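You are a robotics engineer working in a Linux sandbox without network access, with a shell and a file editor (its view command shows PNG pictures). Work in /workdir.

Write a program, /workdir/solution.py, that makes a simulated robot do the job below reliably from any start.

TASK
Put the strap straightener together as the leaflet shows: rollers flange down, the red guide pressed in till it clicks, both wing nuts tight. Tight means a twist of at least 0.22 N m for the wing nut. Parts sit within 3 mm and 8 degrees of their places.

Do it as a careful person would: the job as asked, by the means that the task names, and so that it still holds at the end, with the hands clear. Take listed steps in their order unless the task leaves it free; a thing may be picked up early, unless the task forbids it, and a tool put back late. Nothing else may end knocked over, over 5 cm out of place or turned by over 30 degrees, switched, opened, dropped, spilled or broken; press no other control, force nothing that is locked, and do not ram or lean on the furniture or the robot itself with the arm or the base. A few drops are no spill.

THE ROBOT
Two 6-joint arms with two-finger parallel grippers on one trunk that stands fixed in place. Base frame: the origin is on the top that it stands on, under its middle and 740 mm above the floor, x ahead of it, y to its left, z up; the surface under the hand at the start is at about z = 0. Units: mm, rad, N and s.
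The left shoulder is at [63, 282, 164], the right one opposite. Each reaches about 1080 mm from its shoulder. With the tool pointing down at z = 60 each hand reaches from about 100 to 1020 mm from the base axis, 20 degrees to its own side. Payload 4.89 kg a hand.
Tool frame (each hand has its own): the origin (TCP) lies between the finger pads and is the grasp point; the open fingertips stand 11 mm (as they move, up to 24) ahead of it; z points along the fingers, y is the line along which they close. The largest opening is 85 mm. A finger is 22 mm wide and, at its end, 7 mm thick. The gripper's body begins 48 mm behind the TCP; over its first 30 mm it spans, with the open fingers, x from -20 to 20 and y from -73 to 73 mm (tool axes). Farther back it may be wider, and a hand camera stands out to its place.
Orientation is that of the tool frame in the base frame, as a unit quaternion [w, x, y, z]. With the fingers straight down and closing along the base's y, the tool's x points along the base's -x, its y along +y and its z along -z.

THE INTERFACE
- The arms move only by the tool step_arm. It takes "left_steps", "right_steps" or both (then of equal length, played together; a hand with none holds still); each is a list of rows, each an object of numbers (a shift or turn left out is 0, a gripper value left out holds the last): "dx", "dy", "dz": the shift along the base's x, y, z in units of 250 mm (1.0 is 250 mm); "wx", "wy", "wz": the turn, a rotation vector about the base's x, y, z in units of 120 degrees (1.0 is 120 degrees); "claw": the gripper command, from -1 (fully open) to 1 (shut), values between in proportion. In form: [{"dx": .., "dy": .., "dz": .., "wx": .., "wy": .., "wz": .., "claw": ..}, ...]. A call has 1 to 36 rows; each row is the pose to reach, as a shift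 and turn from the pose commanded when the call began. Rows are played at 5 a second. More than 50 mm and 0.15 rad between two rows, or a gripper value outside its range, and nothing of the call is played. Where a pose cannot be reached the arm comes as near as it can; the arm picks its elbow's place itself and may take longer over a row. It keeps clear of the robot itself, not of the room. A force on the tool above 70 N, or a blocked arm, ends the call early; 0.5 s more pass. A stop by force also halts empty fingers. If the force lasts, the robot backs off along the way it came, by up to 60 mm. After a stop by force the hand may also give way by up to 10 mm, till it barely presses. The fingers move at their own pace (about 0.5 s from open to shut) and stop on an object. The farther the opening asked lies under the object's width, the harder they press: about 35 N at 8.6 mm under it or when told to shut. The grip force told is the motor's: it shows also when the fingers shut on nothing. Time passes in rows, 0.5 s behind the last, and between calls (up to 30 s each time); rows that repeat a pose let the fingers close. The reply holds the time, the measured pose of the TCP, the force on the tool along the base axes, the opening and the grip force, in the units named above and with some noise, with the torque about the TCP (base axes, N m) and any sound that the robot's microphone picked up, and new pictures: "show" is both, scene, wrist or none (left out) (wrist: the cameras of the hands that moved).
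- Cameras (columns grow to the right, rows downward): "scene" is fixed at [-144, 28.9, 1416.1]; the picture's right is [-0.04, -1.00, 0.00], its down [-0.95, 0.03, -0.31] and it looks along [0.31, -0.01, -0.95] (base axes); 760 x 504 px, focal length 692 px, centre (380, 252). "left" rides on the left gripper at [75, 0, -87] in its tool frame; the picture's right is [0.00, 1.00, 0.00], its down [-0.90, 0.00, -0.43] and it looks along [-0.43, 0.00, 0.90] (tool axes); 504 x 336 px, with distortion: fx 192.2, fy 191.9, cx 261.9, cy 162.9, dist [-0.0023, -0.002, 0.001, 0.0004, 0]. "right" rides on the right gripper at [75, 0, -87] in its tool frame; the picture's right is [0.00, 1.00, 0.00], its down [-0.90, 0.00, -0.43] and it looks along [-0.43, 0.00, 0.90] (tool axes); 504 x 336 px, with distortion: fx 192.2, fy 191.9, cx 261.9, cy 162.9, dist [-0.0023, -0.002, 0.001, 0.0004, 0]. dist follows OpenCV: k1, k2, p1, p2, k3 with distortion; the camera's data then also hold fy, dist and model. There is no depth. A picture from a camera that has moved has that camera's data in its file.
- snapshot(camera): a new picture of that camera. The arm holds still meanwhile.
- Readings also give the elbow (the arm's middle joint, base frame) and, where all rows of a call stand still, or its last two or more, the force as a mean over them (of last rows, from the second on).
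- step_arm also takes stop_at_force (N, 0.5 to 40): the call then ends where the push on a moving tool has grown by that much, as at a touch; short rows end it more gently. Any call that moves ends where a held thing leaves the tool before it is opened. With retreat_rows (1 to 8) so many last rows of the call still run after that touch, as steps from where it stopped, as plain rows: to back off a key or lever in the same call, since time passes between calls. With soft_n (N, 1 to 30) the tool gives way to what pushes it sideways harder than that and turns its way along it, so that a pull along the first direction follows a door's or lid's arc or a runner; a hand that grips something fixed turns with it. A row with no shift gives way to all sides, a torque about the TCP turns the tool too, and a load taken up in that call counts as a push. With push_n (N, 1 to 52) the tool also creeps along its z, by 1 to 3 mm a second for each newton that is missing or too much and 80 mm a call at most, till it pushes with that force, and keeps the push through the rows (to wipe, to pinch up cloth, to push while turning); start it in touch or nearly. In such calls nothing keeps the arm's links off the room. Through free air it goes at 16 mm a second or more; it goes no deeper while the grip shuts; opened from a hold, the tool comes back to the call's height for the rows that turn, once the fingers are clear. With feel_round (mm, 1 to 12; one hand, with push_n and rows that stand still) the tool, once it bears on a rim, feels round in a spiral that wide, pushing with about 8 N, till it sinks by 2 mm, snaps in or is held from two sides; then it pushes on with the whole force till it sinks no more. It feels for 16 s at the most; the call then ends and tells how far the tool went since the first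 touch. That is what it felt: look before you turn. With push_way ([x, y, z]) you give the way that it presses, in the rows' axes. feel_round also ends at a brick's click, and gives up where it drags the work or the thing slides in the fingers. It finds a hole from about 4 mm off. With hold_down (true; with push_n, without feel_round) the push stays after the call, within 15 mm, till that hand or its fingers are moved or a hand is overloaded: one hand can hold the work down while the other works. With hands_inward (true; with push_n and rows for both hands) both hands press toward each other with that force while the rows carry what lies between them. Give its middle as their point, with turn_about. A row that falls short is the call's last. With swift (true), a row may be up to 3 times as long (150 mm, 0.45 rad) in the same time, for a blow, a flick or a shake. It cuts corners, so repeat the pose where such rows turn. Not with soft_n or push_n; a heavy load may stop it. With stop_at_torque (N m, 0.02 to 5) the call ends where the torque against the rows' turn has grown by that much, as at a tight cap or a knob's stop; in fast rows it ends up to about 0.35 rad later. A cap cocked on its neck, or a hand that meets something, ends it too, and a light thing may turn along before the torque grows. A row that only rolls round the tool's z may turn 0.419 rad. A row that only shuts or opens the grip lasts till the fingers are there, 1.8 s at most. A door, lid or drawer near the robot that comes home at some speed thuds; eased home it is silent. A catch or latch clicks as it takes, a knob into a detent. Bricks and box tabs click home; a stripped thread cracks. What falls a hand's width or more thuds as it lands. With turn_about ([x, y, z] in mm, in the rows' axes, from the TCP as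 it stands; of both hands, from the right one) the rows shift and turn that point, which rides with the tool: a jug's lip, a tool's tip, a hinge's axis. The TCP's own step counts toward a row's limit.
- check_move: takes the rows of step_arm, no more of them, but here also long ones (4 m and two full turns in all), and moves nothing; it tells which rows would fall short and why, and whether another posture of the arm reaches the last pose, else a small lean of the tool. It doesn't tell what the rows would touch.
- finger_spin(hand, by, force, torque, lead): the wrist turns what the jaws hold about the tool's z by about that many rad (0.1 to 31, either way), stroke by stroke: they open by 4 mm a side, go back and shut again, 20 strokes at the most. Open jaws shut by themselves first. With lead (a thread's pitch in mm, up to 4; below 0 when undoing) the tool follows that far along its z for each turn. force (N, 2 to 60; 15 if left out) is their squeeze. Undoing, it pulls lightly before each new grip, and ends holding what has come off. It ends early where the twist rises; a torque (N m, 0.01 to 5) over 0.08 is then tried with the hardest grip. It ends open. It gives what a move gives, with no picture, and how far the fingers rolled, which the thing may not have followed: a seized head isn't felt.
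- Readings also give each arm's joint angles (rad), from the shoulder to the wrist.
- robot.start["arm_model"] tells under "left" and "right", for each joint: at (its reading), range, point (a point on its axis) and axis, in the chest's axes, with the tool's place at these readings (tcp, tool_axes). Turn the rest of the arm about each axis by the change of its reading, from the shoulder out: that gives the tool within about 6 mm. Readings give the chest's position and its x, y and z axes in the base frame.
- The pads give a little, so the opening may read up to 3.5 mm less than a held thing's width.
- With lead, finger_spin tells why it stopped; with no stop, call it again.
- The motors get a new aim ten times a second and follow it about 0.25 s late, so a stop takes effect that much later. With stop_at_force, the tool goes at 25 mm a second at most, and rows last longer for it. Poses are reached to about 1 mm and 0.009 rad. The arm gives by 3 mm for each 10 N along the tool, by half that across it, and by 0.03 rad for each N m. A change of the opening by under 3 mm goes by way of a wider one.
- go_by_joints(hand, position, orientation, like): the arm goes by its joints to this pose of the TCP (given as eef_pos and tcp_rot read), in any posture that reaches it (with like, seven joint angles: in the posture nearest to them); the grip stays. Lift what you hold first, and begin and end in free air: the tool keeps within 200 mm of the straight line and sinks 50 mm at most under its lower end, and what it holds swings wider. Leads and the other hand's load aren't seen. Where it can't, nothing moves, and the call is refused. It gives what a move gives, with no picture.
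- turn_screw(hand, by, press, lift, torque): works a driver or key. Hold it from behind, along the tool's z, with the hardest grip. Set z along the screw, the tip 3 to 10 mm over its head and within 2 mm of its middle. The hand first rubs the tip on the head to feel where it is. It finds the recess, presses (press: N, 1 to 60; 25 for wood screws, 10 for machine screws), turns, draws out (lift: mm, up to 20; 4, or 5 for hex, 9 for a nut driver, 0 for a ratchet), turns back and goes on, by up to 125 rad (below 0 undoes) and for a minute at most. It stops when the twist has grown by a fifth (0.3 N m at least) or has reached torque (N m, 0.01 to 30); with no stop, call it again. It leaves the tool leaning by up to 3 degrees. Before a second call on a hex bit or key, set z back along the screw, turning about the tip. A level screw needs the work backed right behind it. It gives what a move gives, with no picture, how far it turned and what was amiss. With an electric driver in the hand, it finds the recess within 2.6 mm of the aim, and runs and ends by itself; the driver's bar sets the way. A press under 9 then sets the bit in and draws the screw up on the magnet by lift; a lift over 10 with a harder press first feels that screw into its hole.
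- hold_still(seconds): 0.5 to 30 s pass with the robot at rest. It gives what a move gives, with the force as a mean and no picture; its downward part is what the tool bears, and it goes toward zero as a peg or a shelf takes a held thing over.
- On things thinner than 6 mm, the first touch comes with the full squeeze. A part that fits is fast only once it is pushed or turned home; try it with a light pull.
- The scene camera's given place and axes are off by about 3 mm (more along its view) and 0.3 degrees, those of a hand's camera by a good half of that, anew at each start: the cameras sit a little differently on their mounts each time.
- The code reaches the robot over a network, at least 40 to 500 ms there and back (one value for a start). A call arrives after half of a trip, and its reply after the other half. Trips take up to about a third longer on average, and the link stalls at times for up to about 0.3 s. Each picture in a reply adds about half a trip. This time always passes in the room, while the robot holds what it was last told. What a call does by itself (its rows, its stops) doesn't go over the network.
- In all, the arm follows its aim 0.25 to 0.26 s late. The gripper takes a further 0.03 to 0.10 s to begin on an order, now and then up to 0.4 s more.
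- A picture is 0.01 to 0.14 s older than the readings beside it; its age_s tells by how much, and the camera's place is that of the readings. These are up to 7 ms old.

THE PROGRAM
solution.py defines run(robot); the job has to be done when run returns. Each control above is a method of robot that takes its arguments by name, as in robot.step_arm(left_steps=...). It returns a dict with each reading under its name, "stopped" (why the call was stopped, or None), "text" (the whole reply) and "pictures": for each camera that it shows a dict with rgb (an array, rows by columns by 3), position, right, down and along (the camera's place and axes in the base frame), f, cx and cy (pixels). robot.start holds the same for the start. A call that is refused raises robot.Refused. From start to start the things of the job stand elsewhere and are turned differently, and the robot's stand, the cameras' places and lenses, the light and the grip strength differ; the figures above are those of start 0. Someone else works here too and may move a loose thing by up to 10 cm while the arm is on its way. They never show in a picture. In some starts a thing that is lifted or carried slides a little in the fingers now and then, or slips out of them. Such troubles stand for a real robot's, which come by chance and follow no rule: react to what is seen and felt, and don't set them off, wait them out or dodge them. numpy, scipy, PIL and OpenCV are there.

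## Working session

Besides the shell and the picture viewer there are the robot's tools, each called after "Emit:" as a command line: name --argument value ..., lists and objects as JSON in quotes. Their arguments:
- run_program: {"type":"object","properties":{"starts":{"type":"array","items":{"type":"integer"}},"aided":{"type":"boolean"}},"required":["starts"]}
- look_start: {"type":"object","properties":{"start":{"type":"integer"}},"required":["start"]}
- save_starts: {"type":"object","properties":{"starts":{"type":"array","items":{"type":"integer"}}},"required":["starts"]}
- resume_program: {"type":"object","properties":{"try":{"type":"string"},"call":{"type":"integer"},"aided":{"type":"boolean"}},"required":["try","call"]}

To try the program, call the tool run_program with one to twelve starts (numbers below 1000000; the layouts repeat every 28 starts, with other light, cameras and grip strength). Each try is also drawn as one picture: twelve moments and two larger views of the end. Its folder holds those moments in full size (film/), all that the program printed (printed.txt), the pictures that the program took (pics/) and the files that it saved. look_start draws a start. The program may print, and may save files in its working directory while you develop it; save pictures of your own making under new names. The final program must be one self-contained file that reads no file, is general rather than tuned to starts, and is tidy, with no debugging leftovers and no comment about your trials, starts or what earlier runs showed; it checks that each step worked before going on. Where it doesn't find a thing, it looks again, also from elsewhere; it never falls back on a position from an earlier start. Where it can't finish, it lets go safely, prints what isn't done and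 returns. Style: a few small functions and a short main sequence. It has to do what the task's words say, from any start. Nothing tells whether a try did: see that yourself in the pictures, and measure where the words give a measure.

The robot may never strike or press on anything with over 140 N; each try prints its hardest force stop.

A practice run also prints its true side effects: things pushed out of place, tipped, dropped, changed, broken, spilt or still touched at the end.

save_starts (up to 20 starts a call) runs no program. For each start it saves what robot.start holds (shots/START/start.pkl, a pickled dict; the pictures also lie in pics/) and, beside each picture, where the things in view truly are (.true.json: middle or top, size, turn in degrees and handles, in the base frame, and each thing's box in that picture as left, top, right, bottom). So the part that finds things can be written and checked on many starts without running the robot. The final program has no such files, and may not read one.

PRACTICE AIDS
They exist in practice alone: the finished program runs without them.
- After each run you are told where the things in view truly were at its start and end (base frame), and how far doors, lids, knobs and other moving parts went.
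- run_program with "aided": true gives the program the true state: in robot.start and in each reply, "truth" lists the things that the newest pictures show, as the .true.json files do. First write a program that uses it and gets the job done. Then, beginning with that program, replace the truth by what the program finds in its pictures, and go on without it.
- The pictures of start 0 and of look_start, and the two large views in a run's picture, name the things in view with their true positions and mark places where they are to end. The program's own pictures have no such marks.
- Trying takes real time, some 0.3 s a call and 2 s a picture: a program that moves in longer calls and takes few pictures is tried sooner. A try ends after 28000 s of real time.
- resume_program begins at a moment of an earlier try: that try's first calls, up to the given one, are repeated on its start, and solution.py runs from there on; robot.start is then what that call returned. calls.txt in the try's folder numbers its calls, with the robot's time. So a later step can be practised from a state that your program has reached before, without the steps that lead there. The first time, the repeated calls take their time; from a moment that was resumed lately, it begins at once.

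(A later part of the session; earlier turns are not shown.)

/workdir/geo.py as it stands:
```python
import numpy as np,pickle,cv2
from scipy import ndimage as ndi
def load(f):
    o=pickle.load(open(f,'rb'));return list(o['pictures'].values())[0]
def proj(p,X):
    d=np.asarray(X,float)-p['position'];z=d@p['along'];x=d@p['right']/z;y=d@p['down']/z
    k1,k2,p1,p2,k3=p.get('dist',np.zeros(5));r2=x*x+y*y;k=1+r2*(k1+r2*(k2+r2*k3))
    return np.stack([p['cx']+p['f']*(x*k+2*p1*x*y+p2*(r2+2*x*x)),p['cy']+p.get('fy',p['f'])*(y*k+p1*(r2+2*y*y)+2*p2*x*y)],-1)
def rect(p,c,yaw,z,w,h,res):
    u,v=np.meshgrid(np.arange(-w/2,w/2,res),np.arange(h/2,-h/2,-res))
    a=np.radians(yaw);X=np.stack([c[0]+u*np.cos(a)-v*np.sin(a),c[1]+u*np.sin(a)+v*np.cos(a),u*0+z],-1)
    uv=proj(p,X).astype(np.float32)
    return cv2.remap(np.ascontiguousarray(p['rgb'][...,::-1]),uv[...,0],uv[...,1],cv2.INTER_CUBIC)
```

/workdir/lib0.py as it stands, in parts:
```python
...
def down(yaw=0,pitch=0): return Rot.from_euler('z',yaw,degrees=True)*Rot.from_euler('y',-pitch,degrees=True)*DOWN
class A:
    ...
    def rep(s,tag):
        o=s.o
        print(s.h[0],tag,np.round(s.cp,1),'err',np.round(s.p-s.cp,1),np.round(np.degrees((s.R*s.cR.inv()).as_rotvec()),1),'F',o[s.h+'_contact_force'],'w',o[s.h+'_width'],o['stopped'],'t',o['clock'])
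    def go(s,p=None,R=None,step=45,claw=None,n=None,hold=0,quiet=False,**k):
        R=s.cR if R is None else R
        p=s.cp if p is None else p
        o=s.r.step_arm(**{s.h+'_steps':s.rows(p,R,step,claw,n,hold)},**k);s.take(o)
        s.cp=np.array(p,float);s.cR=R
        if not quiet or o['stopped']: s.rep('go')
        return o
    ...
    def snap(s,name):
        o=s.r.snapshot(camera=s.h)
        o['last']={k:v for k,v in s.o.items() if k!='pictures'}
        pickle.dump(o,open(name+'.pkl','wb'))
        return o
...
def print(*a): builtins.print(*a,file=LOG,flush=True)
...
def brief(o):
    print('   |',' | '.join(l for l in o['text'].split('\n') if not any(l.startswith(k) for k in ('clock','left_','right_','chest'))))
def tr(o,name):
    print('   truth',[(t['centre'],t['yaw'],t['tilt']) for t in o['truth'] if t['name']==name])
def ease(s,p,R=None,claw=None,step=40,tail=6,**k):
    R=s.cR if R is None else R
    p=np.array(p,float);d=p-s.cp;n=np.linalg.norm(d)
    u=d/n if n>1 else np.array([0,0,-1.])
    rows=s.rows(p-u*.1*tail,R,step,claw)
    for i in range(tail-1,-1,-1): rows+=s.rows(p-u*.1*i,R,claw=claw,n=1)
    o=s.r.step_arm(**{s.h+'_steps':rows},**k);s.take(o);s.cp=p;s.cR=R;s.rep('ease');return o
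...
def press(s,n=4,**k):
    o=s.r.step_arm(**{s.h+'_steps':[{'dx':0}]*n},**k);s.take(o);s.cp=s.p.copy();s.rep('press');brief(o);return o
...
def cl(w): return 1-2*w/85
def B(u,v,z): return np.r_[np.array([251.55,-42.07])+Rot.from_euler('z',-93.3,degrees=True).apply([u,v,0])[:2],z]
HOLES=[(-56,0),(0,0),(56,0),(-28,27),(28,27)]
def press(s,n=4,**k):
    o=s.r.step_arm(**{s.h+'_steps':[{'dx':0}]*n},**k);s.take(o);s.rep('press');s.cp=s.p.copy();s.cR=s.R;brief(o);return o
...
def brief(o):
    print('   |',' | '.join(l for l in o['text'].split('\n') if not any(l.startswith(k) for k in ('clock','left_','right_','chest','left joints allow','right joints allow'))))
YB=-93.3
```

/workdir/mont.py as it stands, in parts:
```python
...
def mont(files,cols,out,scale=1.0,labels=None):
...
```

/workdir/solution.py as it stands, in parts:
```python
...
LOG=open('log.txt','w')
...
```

```bash
cd /workdir; cut -c1-350 runs/011*/log.txt | sed 's/the commanded pose is now the measured one//; s/stopped in row 4 (left hand): it sank and bears again, or is held from two sides/SANK/'
```

```text
=== roller 0 (0, 0)
l ease [117.  26.  32.] err [-0.6  1.5 -2.1] [-0.2  0.1 -0.2] F [-0.3, -0.2, -0.2] w 46.6 None t 139.3
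w 31.7 34.9
l ease [254.8  13.8  88. ] err [ 0.5  0.9 -1.5] [-0.2  0.2  0.1] F [-0.2, 0.4, 0.6] w 31.7 None t 145.7
l press [254.8  13.8  88. ] err [ -0.7   2.3 -40.1] [-1.1  0.7  0.1] F [-0.6, -0.2, 0.3] w 31.7 SANK;  t 158.3
   | the left tool went since the first touch: [-1.5, 1.7, -34.6] | SANK; 
l go [254.1  16.1  47.9] err [0. 0. 0.] [0. 0. 0.] F [0.5, -1.2, -0.6] w 36.4 None t 159.5
   truth [([254.0, 14.0, 29.0], -139.0, 0), ([147.0, -238.0, 11.0], -100.0, 0), ([410.0, 146.0, 11.0], 153.0, 0), ([385.0, -323.0, 11.0], -19.0, 0), ([551.0, 156.0, 11.0], 13.0, 0)]
   truth [([264.0, -31.0, 30.0], -93.0, 0)]
=== roller 1 (0, 0)
l ease [410. 146.  32.] err [0.4 0.1 1.1] [-0.1 -0.1 -0.2] F [-0.1, -0.9, 0.1] w 46.2 None t 165.7
w 31.7 34.4
l ease [251.6 -42.1  88. ] err [-0.2  0.2 -0.5] [-0.2  0.   0.1] F [-1.0, -0.1, 0.1] w 31.7 None t 172.4
l press [251.6 -42.1  88. ] err [ -1.7   0.7 -37.5] [-1.  -0.1 -0. ] F [-0.1, -2.6, 1.2] w 31.7 SANK;  t 179.7
   | the left tool went since the first touch: [-1.1, 1.0, 0.4] | SANK; 
l go [249.9 -41.4  50.5] err [-0.1  0.2 -0.2] [0. 0. 0.] F [0.1, 1.0, 0.0] w 36.4 None t 181.2
   truth [([254.0, 14.0, 29.0], -139.0, 0), ([147.0, -238.0, 11.0], -100.0, 0), ([250.0, -42.0, 29.0], 150.0, 0), ([385.0, -323.0, 11.0], -19.0, 0), ([551.0, 156.0, 11.0], 13.0, 0)]
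   truth [([264.0, -31.0, 30.0], -93.0, 0)]
=== roller 2 (1, 0)
l ease [551. 156.  32.] err [ 0.   2.9 68.7] [-0.7  0.  -0.2] F [-0.6, -0.4, -0.6] w 46.6 stopped in row 3 (left hand): the force on the tool passed its limit at 70 N (the readings are from after the stop);  t 188.5
w 0.1 27.0
l ease [249.3 -98.   88. ] err [-0.2  2.5 70.4] [ 0.1  0.4 -0.1] F [0.3, 0.9, 0.3] w 0.1 None t 197.5
l press [249.3 -98.   88. ] err [-0.7  2.3 -9.4] [ 0.1  0.4 -0.1] F [0.2, -0.4, -0.1] w 0.1 None t 210.3
   | stops so far: 1, the hardest at 70 N
l go [248.6 -95.7  78.6] err [ 0.   0.  -0.1] [0. 0. 0.] F [0.1, -0.3, 0.6] w 36.1 None t 211.8
   truth [([254.0, 14.0, 29.0], -139.0, 0), ([147.0, -238.0, 11.0], -100.0, 0), ([250.0, -42.0, 29.0], 150.0, 0), ([385.0, -323.0, 11.0], -19.0, 0), ([551.0, 156.0, 11.0], 13.0, 0)]
   truth [([264.0, -31.0, 30.0], -93.0, 0)]
=== roller 3 (0, 2)
l ease [ 147. -238.   32.] err [0.5 0.6 0.3] [-0.1  0.2  0.2] F [0.4, -0.2, 0.1] w 46.2 None t 218.3
w 31.9 34.3
l ease [280.1 -13.7  88. ] err [0.8 0.4 0.3] [0.  0.3 0.2] F [-0.1, 0.4, -0.5] w 31.9 None t 225.9
l press [280.1 -13.7  88. ] err [ -1.2  -2.3 -37.6] [1.3 0.6 0.1] F [-0.7, 0.3, 2.4] w 31.9 SANK;  t 239.3
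   | the left tool went since the first touch: [-2.4, -1.8, -34.7] | stops so far: 1, the hardest at 70 N | SANK; 
l go [278.9 -16.   50.4] err [ 0.   0.  -0.1] [0. 0. 0.] F [-0.9, -0.1, 0.2] w 36.4 None t 240.9
   truth [([254.0, 14.0, 29.0], -139.0, 0), ([279.0, -16.0, 29.0], -103.0, 0), ([250.0, -42.0, 29.0], 150.0, 0), ([385.0, -323.0, 11.0], -19.0, 0), ([551.0, 156.0, 11.0], 13.0, 0)]
   truth [([264.0, -31.0, 30.0], -93.0, 0)]
=== roller 4 (-2, 2)
l ease [ 385. -323.   32.] err [ 0.8 -0.6  0.1] [-0.2 -0.  -0. ] F [-0.1, 1.0, 0.9] w 46.5 None t 247.8
w 30.4 34.3
l ease [274.9 -69.6  88. ] err [ 0.4  0.6 -0.1] [-0.2  0.  -0. ] F [-0.2, 0.8, -0.7] w 30.4 None t 254.8
l press [274.9 -69.6  88. ] err [ 1.8  0.3 -3.2] [-0.4 -0.2  0.2] F [0.2, -0.8, 7.1] w 30.4 None t 272.4
   | the left tool went since the first touch: [1.0, 0.5, 0.1] | stops so far: 1, the hardest at 70 N
l go [276.7 -69.3  84.8] err [ 0.  -0.1  0.1] [ 0.2 -0.   0. ] F [-1.0, 0.4, 0.6] w 36.5 None t 274.4
   truth [([254.0, 14.0, 29.0], -139.0, 0), ([279.0, -15.0, 29.0], -104.0, 0), ([250.0, -42.0, 29.0], 150.0, 0), ([283.0, -53.0, 34.0], 7.0, 96), ([551.0, 156.0, 11.0], 13.0, 0)]
   truth [([264.0, -31.0, 30.0], -93.0, 0)]
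=== spacer 0 (0, 0)
l ease [  89. -220.   32.] err [-0.4  1.  -4.3] [ 0.3  0.2 -0.2] F [-0.1, -0.1, -0.1] w 31.5 None t 280.6
w 0.2 28.0
l ease [289.1  43.9  95. ] err [-0.1  1.4 -3. ] [0.4 0.2 0.1] F [0.4, -0.2, -0.2] w 0.2 None t 287.7
l press [289.1  43.9  95. ] err [  1.3  -0.3 -11.3] [0.4 0.1 0.1] F [2.1, 1.0, 8.4] w 0.2 None t 305.7
   | the left tool went since the first touch: [1.5, -1.3, 0.0] | stops so far: 1, the hardest at 70 N
l go [290.4  43.6  83.7] err [0.  0.1 0. ] [0.  0.2 0. ] F [0.2, 0.1, -0.1] w 23.7 None t 307.5
   truth [([15.0, -228.0, 11.0], 44.0, 0), ([148.0, -156.0, 11.0], -176.0, 0)]
   truth [([264.0, -31.0, 30.0], -93.0, 0)]
=== spacer 1 (2, 0)
l ease [ 148. -156.   32.] err [ 0.  -0.9 -2.5] [-0.1  0.2 -0.2] F [0.4, -0.5, -1.1] w 31.8 None t 313.9
w 16.8 35.2
l ease [ 280.9 -131.8   95. ] err [ 0.7  0.3 -3. ] [-0.1  0.4 -0. ] F [1.1, 0.1, 0.7] w 16.8 None t 320.4
l press [ 280.9 -131.8   95. ] err [ -2.6  -0.9 -47.3] [-0.1  0.2 -0. ] F [0.9, -0.7, 1.0] w 16.8 SANK;  t 327.2
   | the left tool went since the first touch: [-3.0, -0.8, -41.9] | stops so far: 1, the hardest at 70 N | SANK; 
l go [ 278.3 -132.7   47.7] err [ 0.   0.  -0.1] [0. 0. 0.] F [-0.7, -0.6, 0.3] w 23.7 None t 328.6
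   truth [([15.0, -228.0, 11.0], 44.0, 0), ([278.0, -132.0, 29.0], -178.0, 0)]
   truth [([264.0, -31.0, 30.0], -93.0, 0)]
=== guide
l ease [438. -66.  39.] err [0.6 0.4 0.7] [0.2 0.  0. ] F [-0.4, 0.7, -0.5] w 37.7 None t 336.7
w 22.3 34.9
l ease [272.2  80.9  60. ] err [ 0.  -0.4  0.1] [-0.2 -0.2  0.2] F [0.0, -0.8, -0.9] w 22.3 None t 345.2
l press [272.2  80.9  60. ] err [ -2.9  -1.3 -12.4] [-0.4  0.1  0.1] F [0.2, 0.2, 0.2] w 22.3 SANK;  t 350.2
   | the left tool went since the first touch: [-3.0, -0.9, -9.7] | stops so far: 1, the hardest at 70 N | SANK; 
l go [269.3  79.6  47.6] err [-0.1  0.  -0.1] [-0.1  0.1 -0. ] F [-0.2, -0.5, 0.0] w 30.0 None t 351.6
   truth []
   truth [([264.0, -30.0, 30.0], -93.0, 0)]
=== cover
l ease [369.1 -47.   31. ] err [-0.1  0.7 -1.4] [-0.1 -0.1  0.1] F [-0.7, -0.2, -0.8] w 70.8 None t 357.4
w 54.7 34.6
l ease [267.5 -43.   80. ] err [ 0.4  0.6 -0.7] [-0.2  0.2  0.2] F [0.2, 0.8, -1.6] w 54.7 None t 363.8
l press [267.5 -43.   80. ] err [ -8.8  -1.3 -10.9] [-0.1 -0.4  4.3] F [0.0, 3.3, 7.8] w 54.7 None t 373.3
   | the left tool went since the first touch: [-8.8, -2.1, -0.4] | stops so far: 1, the hardest at 70 N
l go [258.7 -44.3  69.1] err [0.2 0.2 0. ] [0. 0. 0.] F [-0.4, 0.0, 0.8] w 65.7 None t 375.6
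   truth [([260.0, -45.0, 56.0], -89.0, 4)]
   truth [([263.0, -31.0, 30.0], -93.0, 0)]
l go [258.9 -44.1 129.1] err [ 0.  -1.3 -1.6] [0. 0. 0.] F [-0.4, -0.2, -0.2] w 65.7 None t 377.8
```

View /workdir/runs/011_start0/film.png

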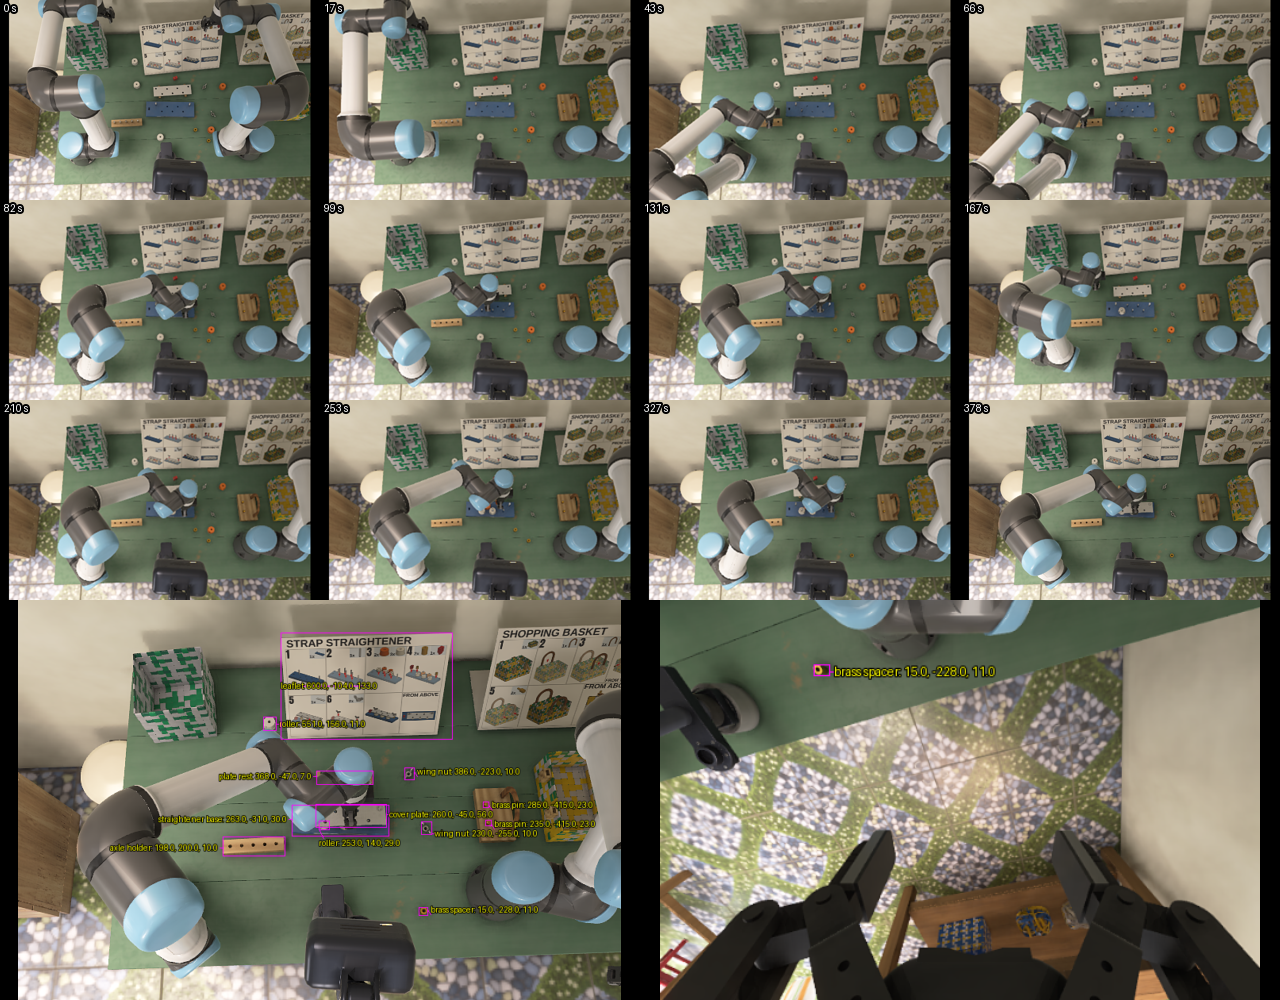

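```bash
cd /workdir; python3 -c "
from geo import *;from mont import *
D='runs/011_start0/'
def crop(n):
    p=load(D+n+'.pkl');return np.ascontiguousarray(p['rgb'][110:290,172:352,::-1][::-1,::-1])
L=['h0','h1','h3','h4','hs0','hs1','hg','ig']
mont([crop(n) for n in L],4,'v/a.png',2,L)
"; grep -n step runs/011*/calls.txt | awk '$2>181 && $2<190'
```

```text
100:100 181.2 s step_arm
101:101 182.2 s step_arm
103:103 185.4 s step_arm
104:104 186.2 s step_arm
105:105 187.4 s step_arm
106:106 188.5 s step_arm
```

View /workdir/v/a.png

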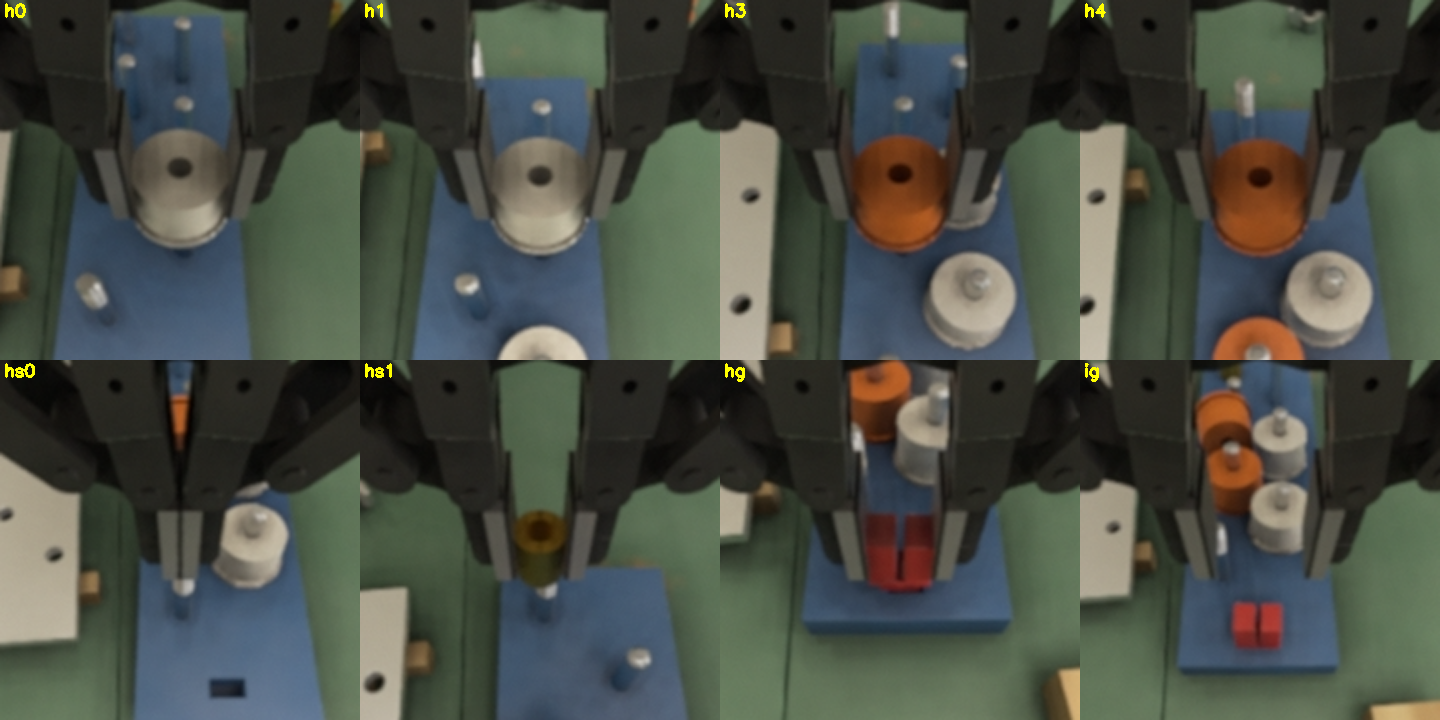

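```bash
cd /workdir; sed -i 's/np.array(\[251.55,-42.07\])/np.array([250.2,-42.4])/' lib0.py; cat lib0.py > solution.py; cat >> solution.py <<'E'
def run(robot):
    L=A(robot,'left')
    def pick(xy,z,w,yaw,name=None):
        L.go([*L.cp[:2],125],quiet=True)
        L.go([*xy,125],down(yaw),claw=cl(w+16),quiet=True)
        if name:
            o=L.snap('tmp');xy=min([t['centre'][:2] for t in o['truth'] if t['name']==name],key=lambda c:np.hypot(*(np.array(c)-xy)))
            L.go([*xy,125],quiet=True)
        L.ease([*xy,z]);L.go(claw=1,hold=3,quiet=True);print('w',L.o['left_width'],L.o['left_gripper_force'])
        L.go([*xy,125],quiet=True)
    for k,(xy,h,off) in enumerate(zip([(148,-156),(89,-220)],[(-88,32.5),(88,32.5)],[(0,0),(0,0)])):
        print('=== spacer',k,off)
        pick(xy,32,16,-90,'brass spacer')
        L.go(B(*h,125),down(YB),quiet=True);L.ease(B(*h,95)+[*off,0]);L.snap(f'hs{k}')
        o=L.press(push_n=8,feel_round=4)
        L.go(claw=cl(24),hold=2);L.go(L.p+[0,0,60],quiet=True);o=L.snap(f'is{k}');tr(o,'brass spacer');tr(o,'straightener base')
    print('=== guide')
    pick((438,-66),39,22,20)
    h=(-124,13.5)
    L.go(B(*h,125),down(YB),quiet=True);L.ease(B(*h,60));L.snap(f'hg')
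    o=L.press(push_n=10,feel_round=4)
    o=L.press(n=12,push_n=20);o=L.press(n=12,push_n=30);o=L.press(n=12,push_n=40);
    L.go(claw=cl(30),hold=2);L.go(L.p+[0,0,60],quiet=True);o=L.snap(f'ig');tr(o,'strap guide');tr(o,'straightener base')
    L.go(claw=1,hold=2);L.ease(B(*h,68));o=L.press(n=15,push_n=50);L.go(L.p+[0,0,40],quiet=True);o=L.snap(f'ig');tr(o,'strap guide')
    print('=== cover')
    c=np.array([352,-47.6])+Rot.from_euler('z',-88.42,degrees=True).apply([0,16,0])[:2]
    pick(c,31,55,-88.42)
    h=(0,16)
    L.go(B(*h,125),down(YB),quiet=True);L.ease(B(*h,80));L.snap(f'hc')
    o=L.press(push_n=8,feel_round=3)
    L.go(claw=cl(65),hold=2);L.go(L.p+[0,0,60],quiet=True);o=L.snap(f'ic');tr(o,'cover plate');tr(o,'straightener base')
    L.go(hold=1)
E
```

```text
(no output)
```

Emit:
resume_program --try "010_start0" --call 78 --aided true

```text
start 0: the program ran to its end; ended at 238 s after 61 calls; force stops 1, the hardest at 70 N; side effects: none; picture: runs/012_start0/film.png
truly, at the start (base frame, mm): straightener base middle [264.0, -31.0, 30.0], turned -93.0 degrees; axle middle [197.0, 259.0, 28.0], turned -89.0 degrees; roller middle [117.0, 26.0, 11.0], turned -136.0 degrees; roller middle [147.0, -238.0, 11.0], turned -100.0 degrees; axle middle [199.0, 199.0, 28.0], turned -89.0 degrees; roller middle [410.0, 146.0, 11.0], turned 153.0 degrees; roller middle [385.0, -323.0, 11.0], turned -19.0 degrees; roller middle [551.0, 156.0, 11.0], turned 13.0 degrees; brass spacer middle [89.0, -220.0, 11.0], turned 48.0 degrees; brass spacer middle [148.0, -156.0, 11.0], turned -176.0 degrees; cover plate middle [368.0, -47.0, 17.0], turned -88.0 degrees; wing nut middle [230.0, -255.0, 10.0], turned -148.0 degrees; wing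 nut middle [386.0, -223.0, 10.0], turned 141.0 degrees; strap guide middle [438.0, -66.0, 17.0], turned 20.0 degrees; woven hamper middle [600.0, 400.0, 90.0], turned -85.0 degrees; leaflet middle [581.0, -100.0, 133.0], turned -86.0 degrees
truly, at the end (base frame, mm): straightener base middle [265.0, -31.0, 30.0], turned -93.0 degrees; axle middle [276.0, -72.0, 30.0], turned -77.0 degrees; roller middle [117.0, 26.0, 11.0], turned -136.0 degrees; axle middle [279.0, -16.0, 30.0], turned -88.0 degrees; roller middle [147.0, -238.0, 11.0], turned -100.0 degrees; axle middle [247.0, -98.0, 30.0], turned -88.0 degrees; axle middle [250.0, -42.0, 30.0], turned -85.0 degrees; roller middle [385.0, -323.0, 11.0], turned -19.0 degrees; axle middle [253.0, 13.0, 30.0], turned -78.0 degrees; roller middle [551.0, 156.0, 11.0], turned 13.0 degrees; cover plate middle [265.0, -43.0, 50.0], turned -94.0 degrees; wing nut middle [230.0, -255.0, 10.0], turned -148.0 degrees; wing nut middle [386.0, -223.0, 10.0], turned 141.0 degrees; strap guide middle [270.0, 81.0, 25.0], turned -93.0 degrees; plate rest middle [367.0, -47.0, 7.0], turned -88.0 degrees; axle holder middle [198.0, 200.0, 10.0], turned -88.0 degrees
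```

```bash
cd /workdir; cat > lg <<'E'
#!/bin/bash
cut -c1-${2:-330} runs/$1*/log.txt | sed 's/the commanded pose is now the measured one//; s/stopped in row [0-9]* ([a-z]* hand): it sank and bears again, or is held from two sides/SANK/'
E
chmod +x lg; ./lg 012; tail -1 runs/012*/calls.txt
```

```text
=== spacer 0 (0, 0)
l ease [ 148. -156.   32.] err [-0.3  2.  -1. ] [-0.2  0.2 -0.2] F [0.2, 0.2, -1.3] w 31.8 None t 140.1
w 16.8 34.6
l ease [287.7  43.6  95. ] err [-0.5  1.6 -2.2] [-0.3  0.  -0. ] F [0.1, 0.3, 0.1] w 16.1 None t 146.8
l press [287.7  43.6  95. ] err [ -0.7   3.3 -46. ] [-1.1 -0.2 -0.1] F [0.3, 0.1, 0.5] w 16.1 SANK;  t 155.4
   | the left tool went since the first touch: [0.2, 1.5, -0.1] | SANK; 
l go [287.   46.9  49. ] err [ 0.   0.  -0.1] [0. 0. 0.] F [0.5, -0.4, -0.6] w 24.6 None t 156.9
   truth [([89.0, -220.0, 11.0], 48.0, 0), ([287.0, 45.0, 29.0], -168.0, 0)]
   truth [([264.0, -31.0, 30.0], -93.0, 0)]
=== spacer 1 (0, 0)
l ease [  89. -220.   32.] err [0.  0.5 0.7] [-0.2 -0.3 -0. ] F [-0.7, 0.1, 0.0] w 32.4 None t 164.7
w 16.5 35.1
l ease [ 277.6 -132.1   95. ] err [ 0.   0.  -0.4] [ 0.1 -0.2 -0. ] F [1.0, 0.0, 0.9] w 16.5 None t 171.7
l press [ 277.6 -132.1   95. ] err [  1.6   0.5 -44.8] [-0.2  0.2 -0.2] F [0.0, -0.2, 0.9] w 16.5 SANK;  t 179.5
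   | the left tool went since the first touch: [1.6, 0.5, -0.2] | SANK; 
l go [ 279.2 -131.6   50.2] err [ 0.   0.  -0.1] [0. 0. 0.] F [-0.4, -0.5, 0.5] w 24.4 None t 180.9
   truth [([279.0, -132.0, 29.0], 46.0, 0), ([287.0, 45.0, 29.0], -168.0, 0)]
   truth [([265.0, -31.0, 30.0], -93.0, 0)]
=== guide
l ease [438. -66.  39.] err [-0.4 -0.5  0.9] [0. 0. 0.] F [0.1, -0.2, 0.0] w 38.5 None t 188.9
w 21.9 35.3
l ease [270.8  80.6  60. ] err [-0.4 -0.4  1.1] [-0.1 -0.1  0.3] F [0.3, 0.5, -0.3] w 21.9 None t 197.4
l press [270.8  80.6  60. ] err [ -1.    0.6 -11.8] [ 0.2 -0.   0.3] F [-0.5, -0.1, 0.6] w 21.9 SANK;  t 200.3
   | the left tool went since the first touch: [-0.4, 0.2, -0.8] | heard: snap | SANK; 
l press [269.8  81.2  48.2] err [ 0.  -0.1  0. ] [0. 0. 0.] F [-4.0, 3.8, 20.4] w 21.9 None t 203.4
   | 
l press [269.8  81.1  48.2] err [0.1 0.  0. ] [-0.1  0.1  0. ] F [-5.6, 5.9, 28.8] w 21.9 None t 206.4
   | 
l press [269.9  81.1  48.2] err [ 0.   0.  -0.1] [0. 0. 0.] F [-8.6, 8.7, 40.3] w 21.9 None t 209.4
   | 
l go [269.9  81.1  48.1] err [-0.1  0.   0. ] [0. 0. 0.] F [-0.2, -0.5, 0.6] w 29.8 None t 211.7
   truth []
   truth [([265.0, -31.0, 30.0], -93.0, 0)]
l go [269.8  81.1 108.1] err [  0.2   0.4 -14.4] [0. 0. 0.] F [-0.3, 0.7, -1.1] w 0.0 None t 214.4
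l ease [270.8  80.6  68. ] err [-0.7  0.3 -2.4] [0.1 0.2 0. ] F [0.1, -0.9, 2.2] w 6.2 stopped in row 3 (left hand): the force on the tool passed its limit at 70 N (the readings are from after the stop);  t 215.5
l press [270.8  80.6  68. ] err [ 0.5 -0.2 -3. ] [-0.  -0.  -0.1] F [-6.4, 5.4, 50.5] w 6.7 None t 219.1
   | stops so far: 1, the hardest at 70 N
l go [271.3  80.4 105. ] err [ -2.5   0.6 -20.5] [0.2 0.2 0.1] F [-0.5, 0.9, -0.8] w 6.0 stopped in row 1 (left hand): the held thing left the tool;  t 220.2
   truth [([270.0, 81.0, 25.0], -93.0, 0)]
=== cover
l ease [368.  -47.2  31. ] err [ -1.9  -0.4 -15.5] [0.2 0.  0. ] F [0.2, 3.8, 12.2] w 72.6 None t 225.1
w 54.6 34.6
l ease [266.2 -43.3  80. ] err [ -1.6  -0.7 -19.1] [-0.3  0.  -0.3] F [2.4, -1.5, 3.0] w 54.6 None t 231.8
l press [266.2 -43.3  80. ] err [ -1.6   0.2 -25.3] [-0.1 -0.1 -0.4] F [1.9, 0.8, -1.5] w 54.6 SANK;  t 234.5
   | the left tool went since the first touch: [0.0, 0.7, -6.1] | stops so far: 1, the hardest at 70 N | SANK; 
l go [264.6 -43.1  54.7] err [ 0.  -0.1  0. ] [0. 0. 0.] F [-0.1, 0.2, 0.9] w 65.2 None t 236.0
   truth [([265.0, -43.0, 50.0], -94.0, 15)]
   truth [([265.0, -31.0, 30.0], -93.0, 0)]
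l go [264.6 -43.2 114.7] err [ 1.3  0.4 -0.6] [0. 0. 0.] F [-0.8, 0.3, -0.4] w 65.2 None t 238.1
139 238.1 s step_arm
```

```bash
cd /workdir; awk '$2>209 && $2<214' runs/012*/calls.txt; cat >> lib0.py <<'E'
_take=A.take
def take(s,o):
    _take(s,o);s.last=o
A.take=take
def sync(s): s.cp=s.p.copy();s.cR=s.R
A.sync=sync
def spin(s,**k):
    o=s.r.finger_spin(hand=s.h,**k);s.take(o);s.rep('spin');print(o[s.h+'_torque'],o[s.h+'_joint angles'][-1]);s.sync();brief(o);return o
A.spin=spin
E
cat lib0.py > solution.py; cat >> solution.py <<'E'
def run(robot):
    L=A(robot,'left')
    L.ease(L.p+[0,0,70]);L.sync()
    def pick(xy,z,w,yaw,name=None):
        L.go([*L.cp[:2],125],quiet=True)
        L.go([*xy,125],down(yaw),claw=cl(w+16),quiet=True)
        if name:
            o=L.snap('tmp');xy=min([t['centre'][:2] for t in o['truth'] if t['name']==name],key=lambda c:np.hypot(*(np.array(c)-xy)))
            L.go([*xy,125],quiet=True)
        L.ease([*xy,z]);L.go(claw=1,hold=3,quiet=True);print('w',L.o['left_width'],L.o['left_gripper_force'])
        L.go([*xy,125],quiet=True)
    print('=== cover')
    c=np.array([352,-47.6])+Rot.from_euler('z',-88.42,degrees=True).apply([0,16,0])[:2]
    pick(c,31,55,-88.42)
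    h=(0,16)
    L.go(B(*h,125),down(YB),quiet=True);L.ease(B(*h,80)+[.5,0,0]);L.snap(f'hc')
    o=L.press(push_n=8,feel_round=3)
    L.go(claw=cl(65),hold=2);L.ease(L.p+[0,0,60]);L.sync();o=L.snap(f'ic');tr(o,'cover plate');tr(o,'straightener base')
    print('=== nut')
    pick((386,-223),26,38,141-90-180,'wing nut')
    h=(88,32.5)
    L.go(B(*h,125),down(YB),quiet=True);L.ease(B(*h,89)+[.5,0,0]);o=L.snap(f'hn');tr(o,'wing nut')
    o=L.press(push_n=6,feel_round=3);o=L.snap(f'hn2');tr(o,'wing nut')
    for i in range(4):
        o=L.spin(by=12.5,lead=1.25,torque=.3);o=L.snap(f'sp{i}');tr(o,'wing nut');tr(o,'straightener base')
    L.go(hold=1)
E
```

```text
118 209.4 s step_arm
119 211.7 s step_arm
120 212.7 s step_arm
121 212.8 s snapshot
```

Emit:
resume_program --try "012_start0" --call 119 --aided true

```text
start 0: the program ran to its end; ended at 432 s after 34 calls; force stops 0; side effects: none; picture: runs/013_start0/film.png
truly, at the start (base frame, mm): straightener base middle [264.0, -31.0, 30.0], turned -93.0 degrees; axle middle [197.0, 259.0, 28.0], turned -89.0 degrees; roller middle [117.0, 26.0, 11.0], turned -136.0 degrees; roller middle [147.0, -238.0, 11.0], turned -100.0 degrees; axle middle [199.0, 199.0, 28.0], turned -89.0 degrees; roller middle [410.0, 146.0, 11.0], turned 153.0 degrees; roller middle [385.0, -323.0, 11.0], turned -19.0 degrees; roller middle [551.0, 156.0, 11.0], turned 13.0 degrees; brass spacer middle [89.0, -220.0, 11.0], turned 48.0 degrees; brass spacer middle [148.0, -156.0, 11.0], turned -176.0 degrees; cover plate middle [368.0, -47.0, 17.0], turned -88.0 degrees; wing nut middle [230.0, -255.0, 10.0], turned -148.0 degrees; wing nut middle [386.0, -223.0, 10.0], turned 141.0 degrees; strap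 guide middle [438.0, -66.0, 17.0], turned 20.0 degrees; woven hamper middle [600.0, 400.0, 90.0], turned -85.0 degrees; leaflet middle [581.0, -100.0, 133.0], turned -86.0 degrees
truly, at the end (base frame, mm): straightener base middle [263.0, -31.0, 30.0], turned -93.0 degrees; axle middle [274.0, -72.0, 30.0], turned -77.0 degrees; roller middle [117.0, 26.0, 11.0], turned -136.0 degrees; axle middle [278.0, -16.0, 30.0], turned -88.0 degrees; roller middle [147.0, -238.0, 11.0], turned -100.0 degrees; axle middle [246.0, -98.0, 30.0], turned -89.0 degrees; axle middle [249.0, -42.0, 30.0], turned -87.0 degrees; roller middle [385.0, -323.0, 11.0], turned -19.0 degrees; roller middle [551.0, 156.0, 11.0], turned 13.0 degrees; brass spacer middle [277.0, -131.0, 29.0], turned 46.0 degrees; brass spacer middle [286.0, 44.0, 29.0], turned -169.0 degrees; cover plate middle [350.0, -46.0, 17.0], turned -89.0 degrees; wing nut middle [230.0, -255.0, 10.0], turned -148.0 degrees; wing nut middle [277.0, -132.0, 56.0], turned 179.0 degrees; strap guide middle [269.0, 81.0, 25.0], turned -93.0 degrees; plate rest middle [368.0, -45.0, 7.0], turned -88.0 degrees
```

```bash
cd /workdir; ./lg 013 500; tail -1 runs/013*/calls.txt
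```

```text
l ease [269.3  80.5 117.4] err [  1.5  -0.4 -13.8] [0. 0. 0.] F [-1.1, 0.5, -1.4] w 29.8 None t 212.9
=== cover
l ease [368.  -47.2  31. ] err [-1.6  0.6  1. ] [-0.2 -0.   0. ] F [0.2, 0.2, -1.3] w 71.2 None t 217.6
w 54.8 34.6
l go [266.2 -43.3 125. ] err [98.7 -0.6  1.6] [-0.2  0.   4.9] F [-1.0, -0.2, -0.4] w 0.1 stopped in row 1 (left hand): the held thing left the tool;  t 221.2
l ease [266.7 -43.3  80. ] err [98.9 -0.6  2. ] [-0.2  0.   4.9] F [0.8, 0.1, 1.0] w 0.1 None t 223.5
l press [266.7 -43.3  80. ] err [ 98.   -2.7 -36.1] [-0.  -0.5  5.9] F [3.6, 1.4, 6.3] w 0.1 None t 243.2
   | the left tool went since the first touch: [-1.3, -1.5, 0.0]
l go [364.7 -46.   43.9] err [0.  0.1 0.1] [-0.   0.   0.2] F [-0.8, 0.3, 0.5] w 64.9 None t 245.5
l ease [364.7 -45.9 104. ] err [-0.8  0.5 -3.5] [-0.   0.5 -1. ] F [-0.4, -0.6, -0.4] w 64.9 None t 247.7
   truth [([350.0, -46.0, 17.0], -89.0, 0)]
   truth [([264.0, -31.0, 30.0], -93.0, 0)]
=== nut
l ease [ 386. -223.   26.] err [-1.2  0.   0.2] [-0.1  0.2  0.3] F [0.2, -0.1, 0.0] w 54.1 None t 253.9
w 37.6 34.1
l ease [ 278.1 -132.1   89. ] err [-0.8 -0.2  0.2] [-0.2  0.1  0.1] F [0.0, 0.0, 0.5] w 37.6 None t 260.4
   truth [([230.0, -255.0, 10.0], -148.0, 0), ([277.0, -131.0, 73.0], 177.0, 0)]
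l press [ 278.1 -132.1   89. ] err [-0.9 -1.1 -9. ] [-0.1  0.1  0.1] F [1.2, 0.1, 0.6] w 37.6 SANK;  t 265.1
   | the left tool went since the first touch: [0.0, -0.1, 0.0] | SANK; 
   truth [([230.0, -255.0, 10.0], -148.0, 0), ([277.0, -132.0, 63.0], 177.0, 0)]
l spin [ 277.2 -133.2   80. ] err [ 0.2  1.1 -2. ] [-0.2  0.9  4.1] F [-0.5, -0.7, 0.4] w 55.8 None t 315.0
[0.0, 0.0, 0.0] -0.595
   | fingers rolled: 12.497 | strokes: 6
   truth [([230.0, -255.0, 10.0], -148.0, 0), ([277.0, -132.0, 61.0], -180.0, 0)]
   truth [([264.0, -31.0, 30.0], -93.0, 0)]
l spin [ 277.4 -132.1   78. ] err [-0.1  0.4 -1.3] [0.  0.3 3.6] F [0.6, 0.1, 0.5] w 55.8 None t 366.5
[0.03, -0.02, 0.01] -0.536
   | fingers rolled: 12.497 | strokes: 6
   truth [([230.0, -255.0, 10.0], -148.0, 0), ([277.0, -132.0, 58.0], -176.0, 0)]
   truth [([263.0, -31.0, 30.0], -93.0, 0)]
l spin [ 277.3 -131.7   76.7] err [-0.1 -0.3 -1.7] [0.3 0.3 3.4] F [-0.1, 0.5, -0.2] w 55.8 None t 419.0
[-0.01, 0.0, -0.01] -0.476
   | fingers rolled: 12.497 | strokes: 6
   truth [([230.0, -255.0, 10.0], -148.0, 0), ([277.0, -132.0, 56.0], -172.0, 0)]
   truth [([263.0, -31.0, 30.0], -93.0, 0)]
l spin [ 277.2 -132.    75. ] err [-0.3  0.   0.4] [ -0.3  -0.2 -11.5] F [1.0, -0.4, 0.9] w 56.5 the twist at the wrist rose to the torque asked for t 431.1
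[-0.02, -0.01, -0.03] -0.675
   | fingers rolled: 0.017 | strokes: 2 | stopped: the twist at the wrist rose to the torque asked for
   truth [([230.0, -255.0, 10.0], -148.0, 0), ([277.0, -132.0, 56.0], 179.0, 0)]
   truth [([263.0, -31.0, 30.0], -93.0, 0)]
l go [ 276.9 -132.    75.4] err [0. 0. 0.] [0. 0. 0.] F [0.3, 0.0, 0.3] w 56.5 None t 432.2
153 432.2 s step_arm
```

```bash
cd /workdir; cat > collect.py <<'E'
import numpy as np, pickle, cv2
from scipy.spatial.transform import Rotation
def rot(yaw,tilt=0): return (Rotation.from_euler('z',yaw)*Rotation.from_euler('y',np.pi-tilt)).as_matrix()
def wrap(a): return (a+np.pi)%(2*np.pi)-np.pi
class Arm:
    def __init__(s,robot,name):
        s.robot,s.name=robot,name;s.side=1 if name=='left' else -1;s.foot=np.array([60,420*s.side]);s.read(robot.start)
    def read(s,o):
        s.o=o;q=o[s.name+'_tcp_rot'];s.R=Rotation.from_quat(q[1:]+q[:1]).as_matrix();j=o[s.name+'_joint angles']
        rough=s.side*(j[6]-j[0]);yaw=rough+wrap(np.arctan2(-s.R[0,1],s.R[1,1])-rough)
        s.pose=np.r_[o[s.name+'_eef_pos'],yaw,np.arctan2(-s.R[2,0],-s.R[2,2])];s.az=-s.side*j[0]
    def rows(s,poses):
        return [dict(zip(('dx','dy','dz','wx','wy','wz'),np.r_[(p[:3]-s.pose[:3])/250,Rotation.from_matrix(rot(*p[3:])@s.R.T).as_rotvec()/np.radians(120)].tolist())) for p in poses]
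    def dense(s,way):
        out=[];a=s.pose
        for b in way:
            b=np.array(b,float);n=int(max(np.linalg.norm(b[:3]-a[:3])/42,np.linalg.norm(b[3:]-a[3:])/.12))+1
            out+=list(np.linspace(a,b,n+1)[1:]);a=b
        return out
    def ok(s,way): return 'every row' in s.robot.check_move(**{s.name+'_steps':s.rows(s.dense(way)[::-1][::3][::-1])})['text']
    def go(s,*way,hold=2):
        P=s.dense(way);P+=[P[-1]]*hold
        for i in range(0,len(P),24):
            s.read(s.robot.step_arm(**{s.name+'_steps':s.rows(P[i:i+24])}))
            if s.o['stopped'] or 'out of reach' in s.o['text']: log(s.name,'TROUBLE',np.round(way[-1],1),s.o['stopped'],[l for l in s.o['text'].split('\n') if 'reach' in l])
    def ring(s,az):
        c,n=np.cos(az),np.sin(az);return np.r_[s.foot+200*np.array([c,n])+134*s.side*np.array([n,-c]),450,az,0]
    def swing(s,az): s.go(*[s.ring(a) for a in np.linspace(s.az,az,9)],hold=0)
    def park(s):
        s.go(np.r_[s.pose[:2],400,s.pose[3:]],hold=0);s.swing(-s.side*2.88)
    def unpark(s): s.swing(-s.side*.3)
    def snap(s,tag):
        o=s.robot.snapshot(camera=s.name);p=o['pictures'][s.name]
        DATA.append(dict(tag=tag,hand=s.name,pic=p,truth=o.get('truth'),pose=s.pose,R=s.R,width=s.o[s.name+'_width']));return o
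DATA=[];LOG=open('log.txt','w')
def log(*a): print(*a,file=LOG,flush=True)
def run(robot):
    L,R=Arm(robot,'left'),Arm(robot,'right')
    L.go(np.r_[L.pose[:2],400,L.pose[3:]]);R.park()
    yb=None
    for A in (L,R):
        s=A.side
        if A is R: L.park();R.unpark()
        A.go([380,s*200,400,0,0]);o=A.snap('high')
        yb=yb or [t for t in o['truth'] if t['name']=='straightener base'][0]['centre'][1]
        for dy in (380,200,20,-160,-320):
            p=[300 if abs(yb+s*dy-s*420)>130 else 345,yb+s*dy,200,-s*np.pi/2,0]
            if A.ok([p]): A.go(p);A.snap('low')
            else: log('skip',A.name,p)
        if A is R:
            p=[330,yb-250,200,-np.pi/2,0]
            if A.ok([p]): A.go(p);A.snap('low')
    pickle.dump(DATA,open('data.pkl','wb'))
E
cp collect.py solution.py
```

```text
(no output)
```

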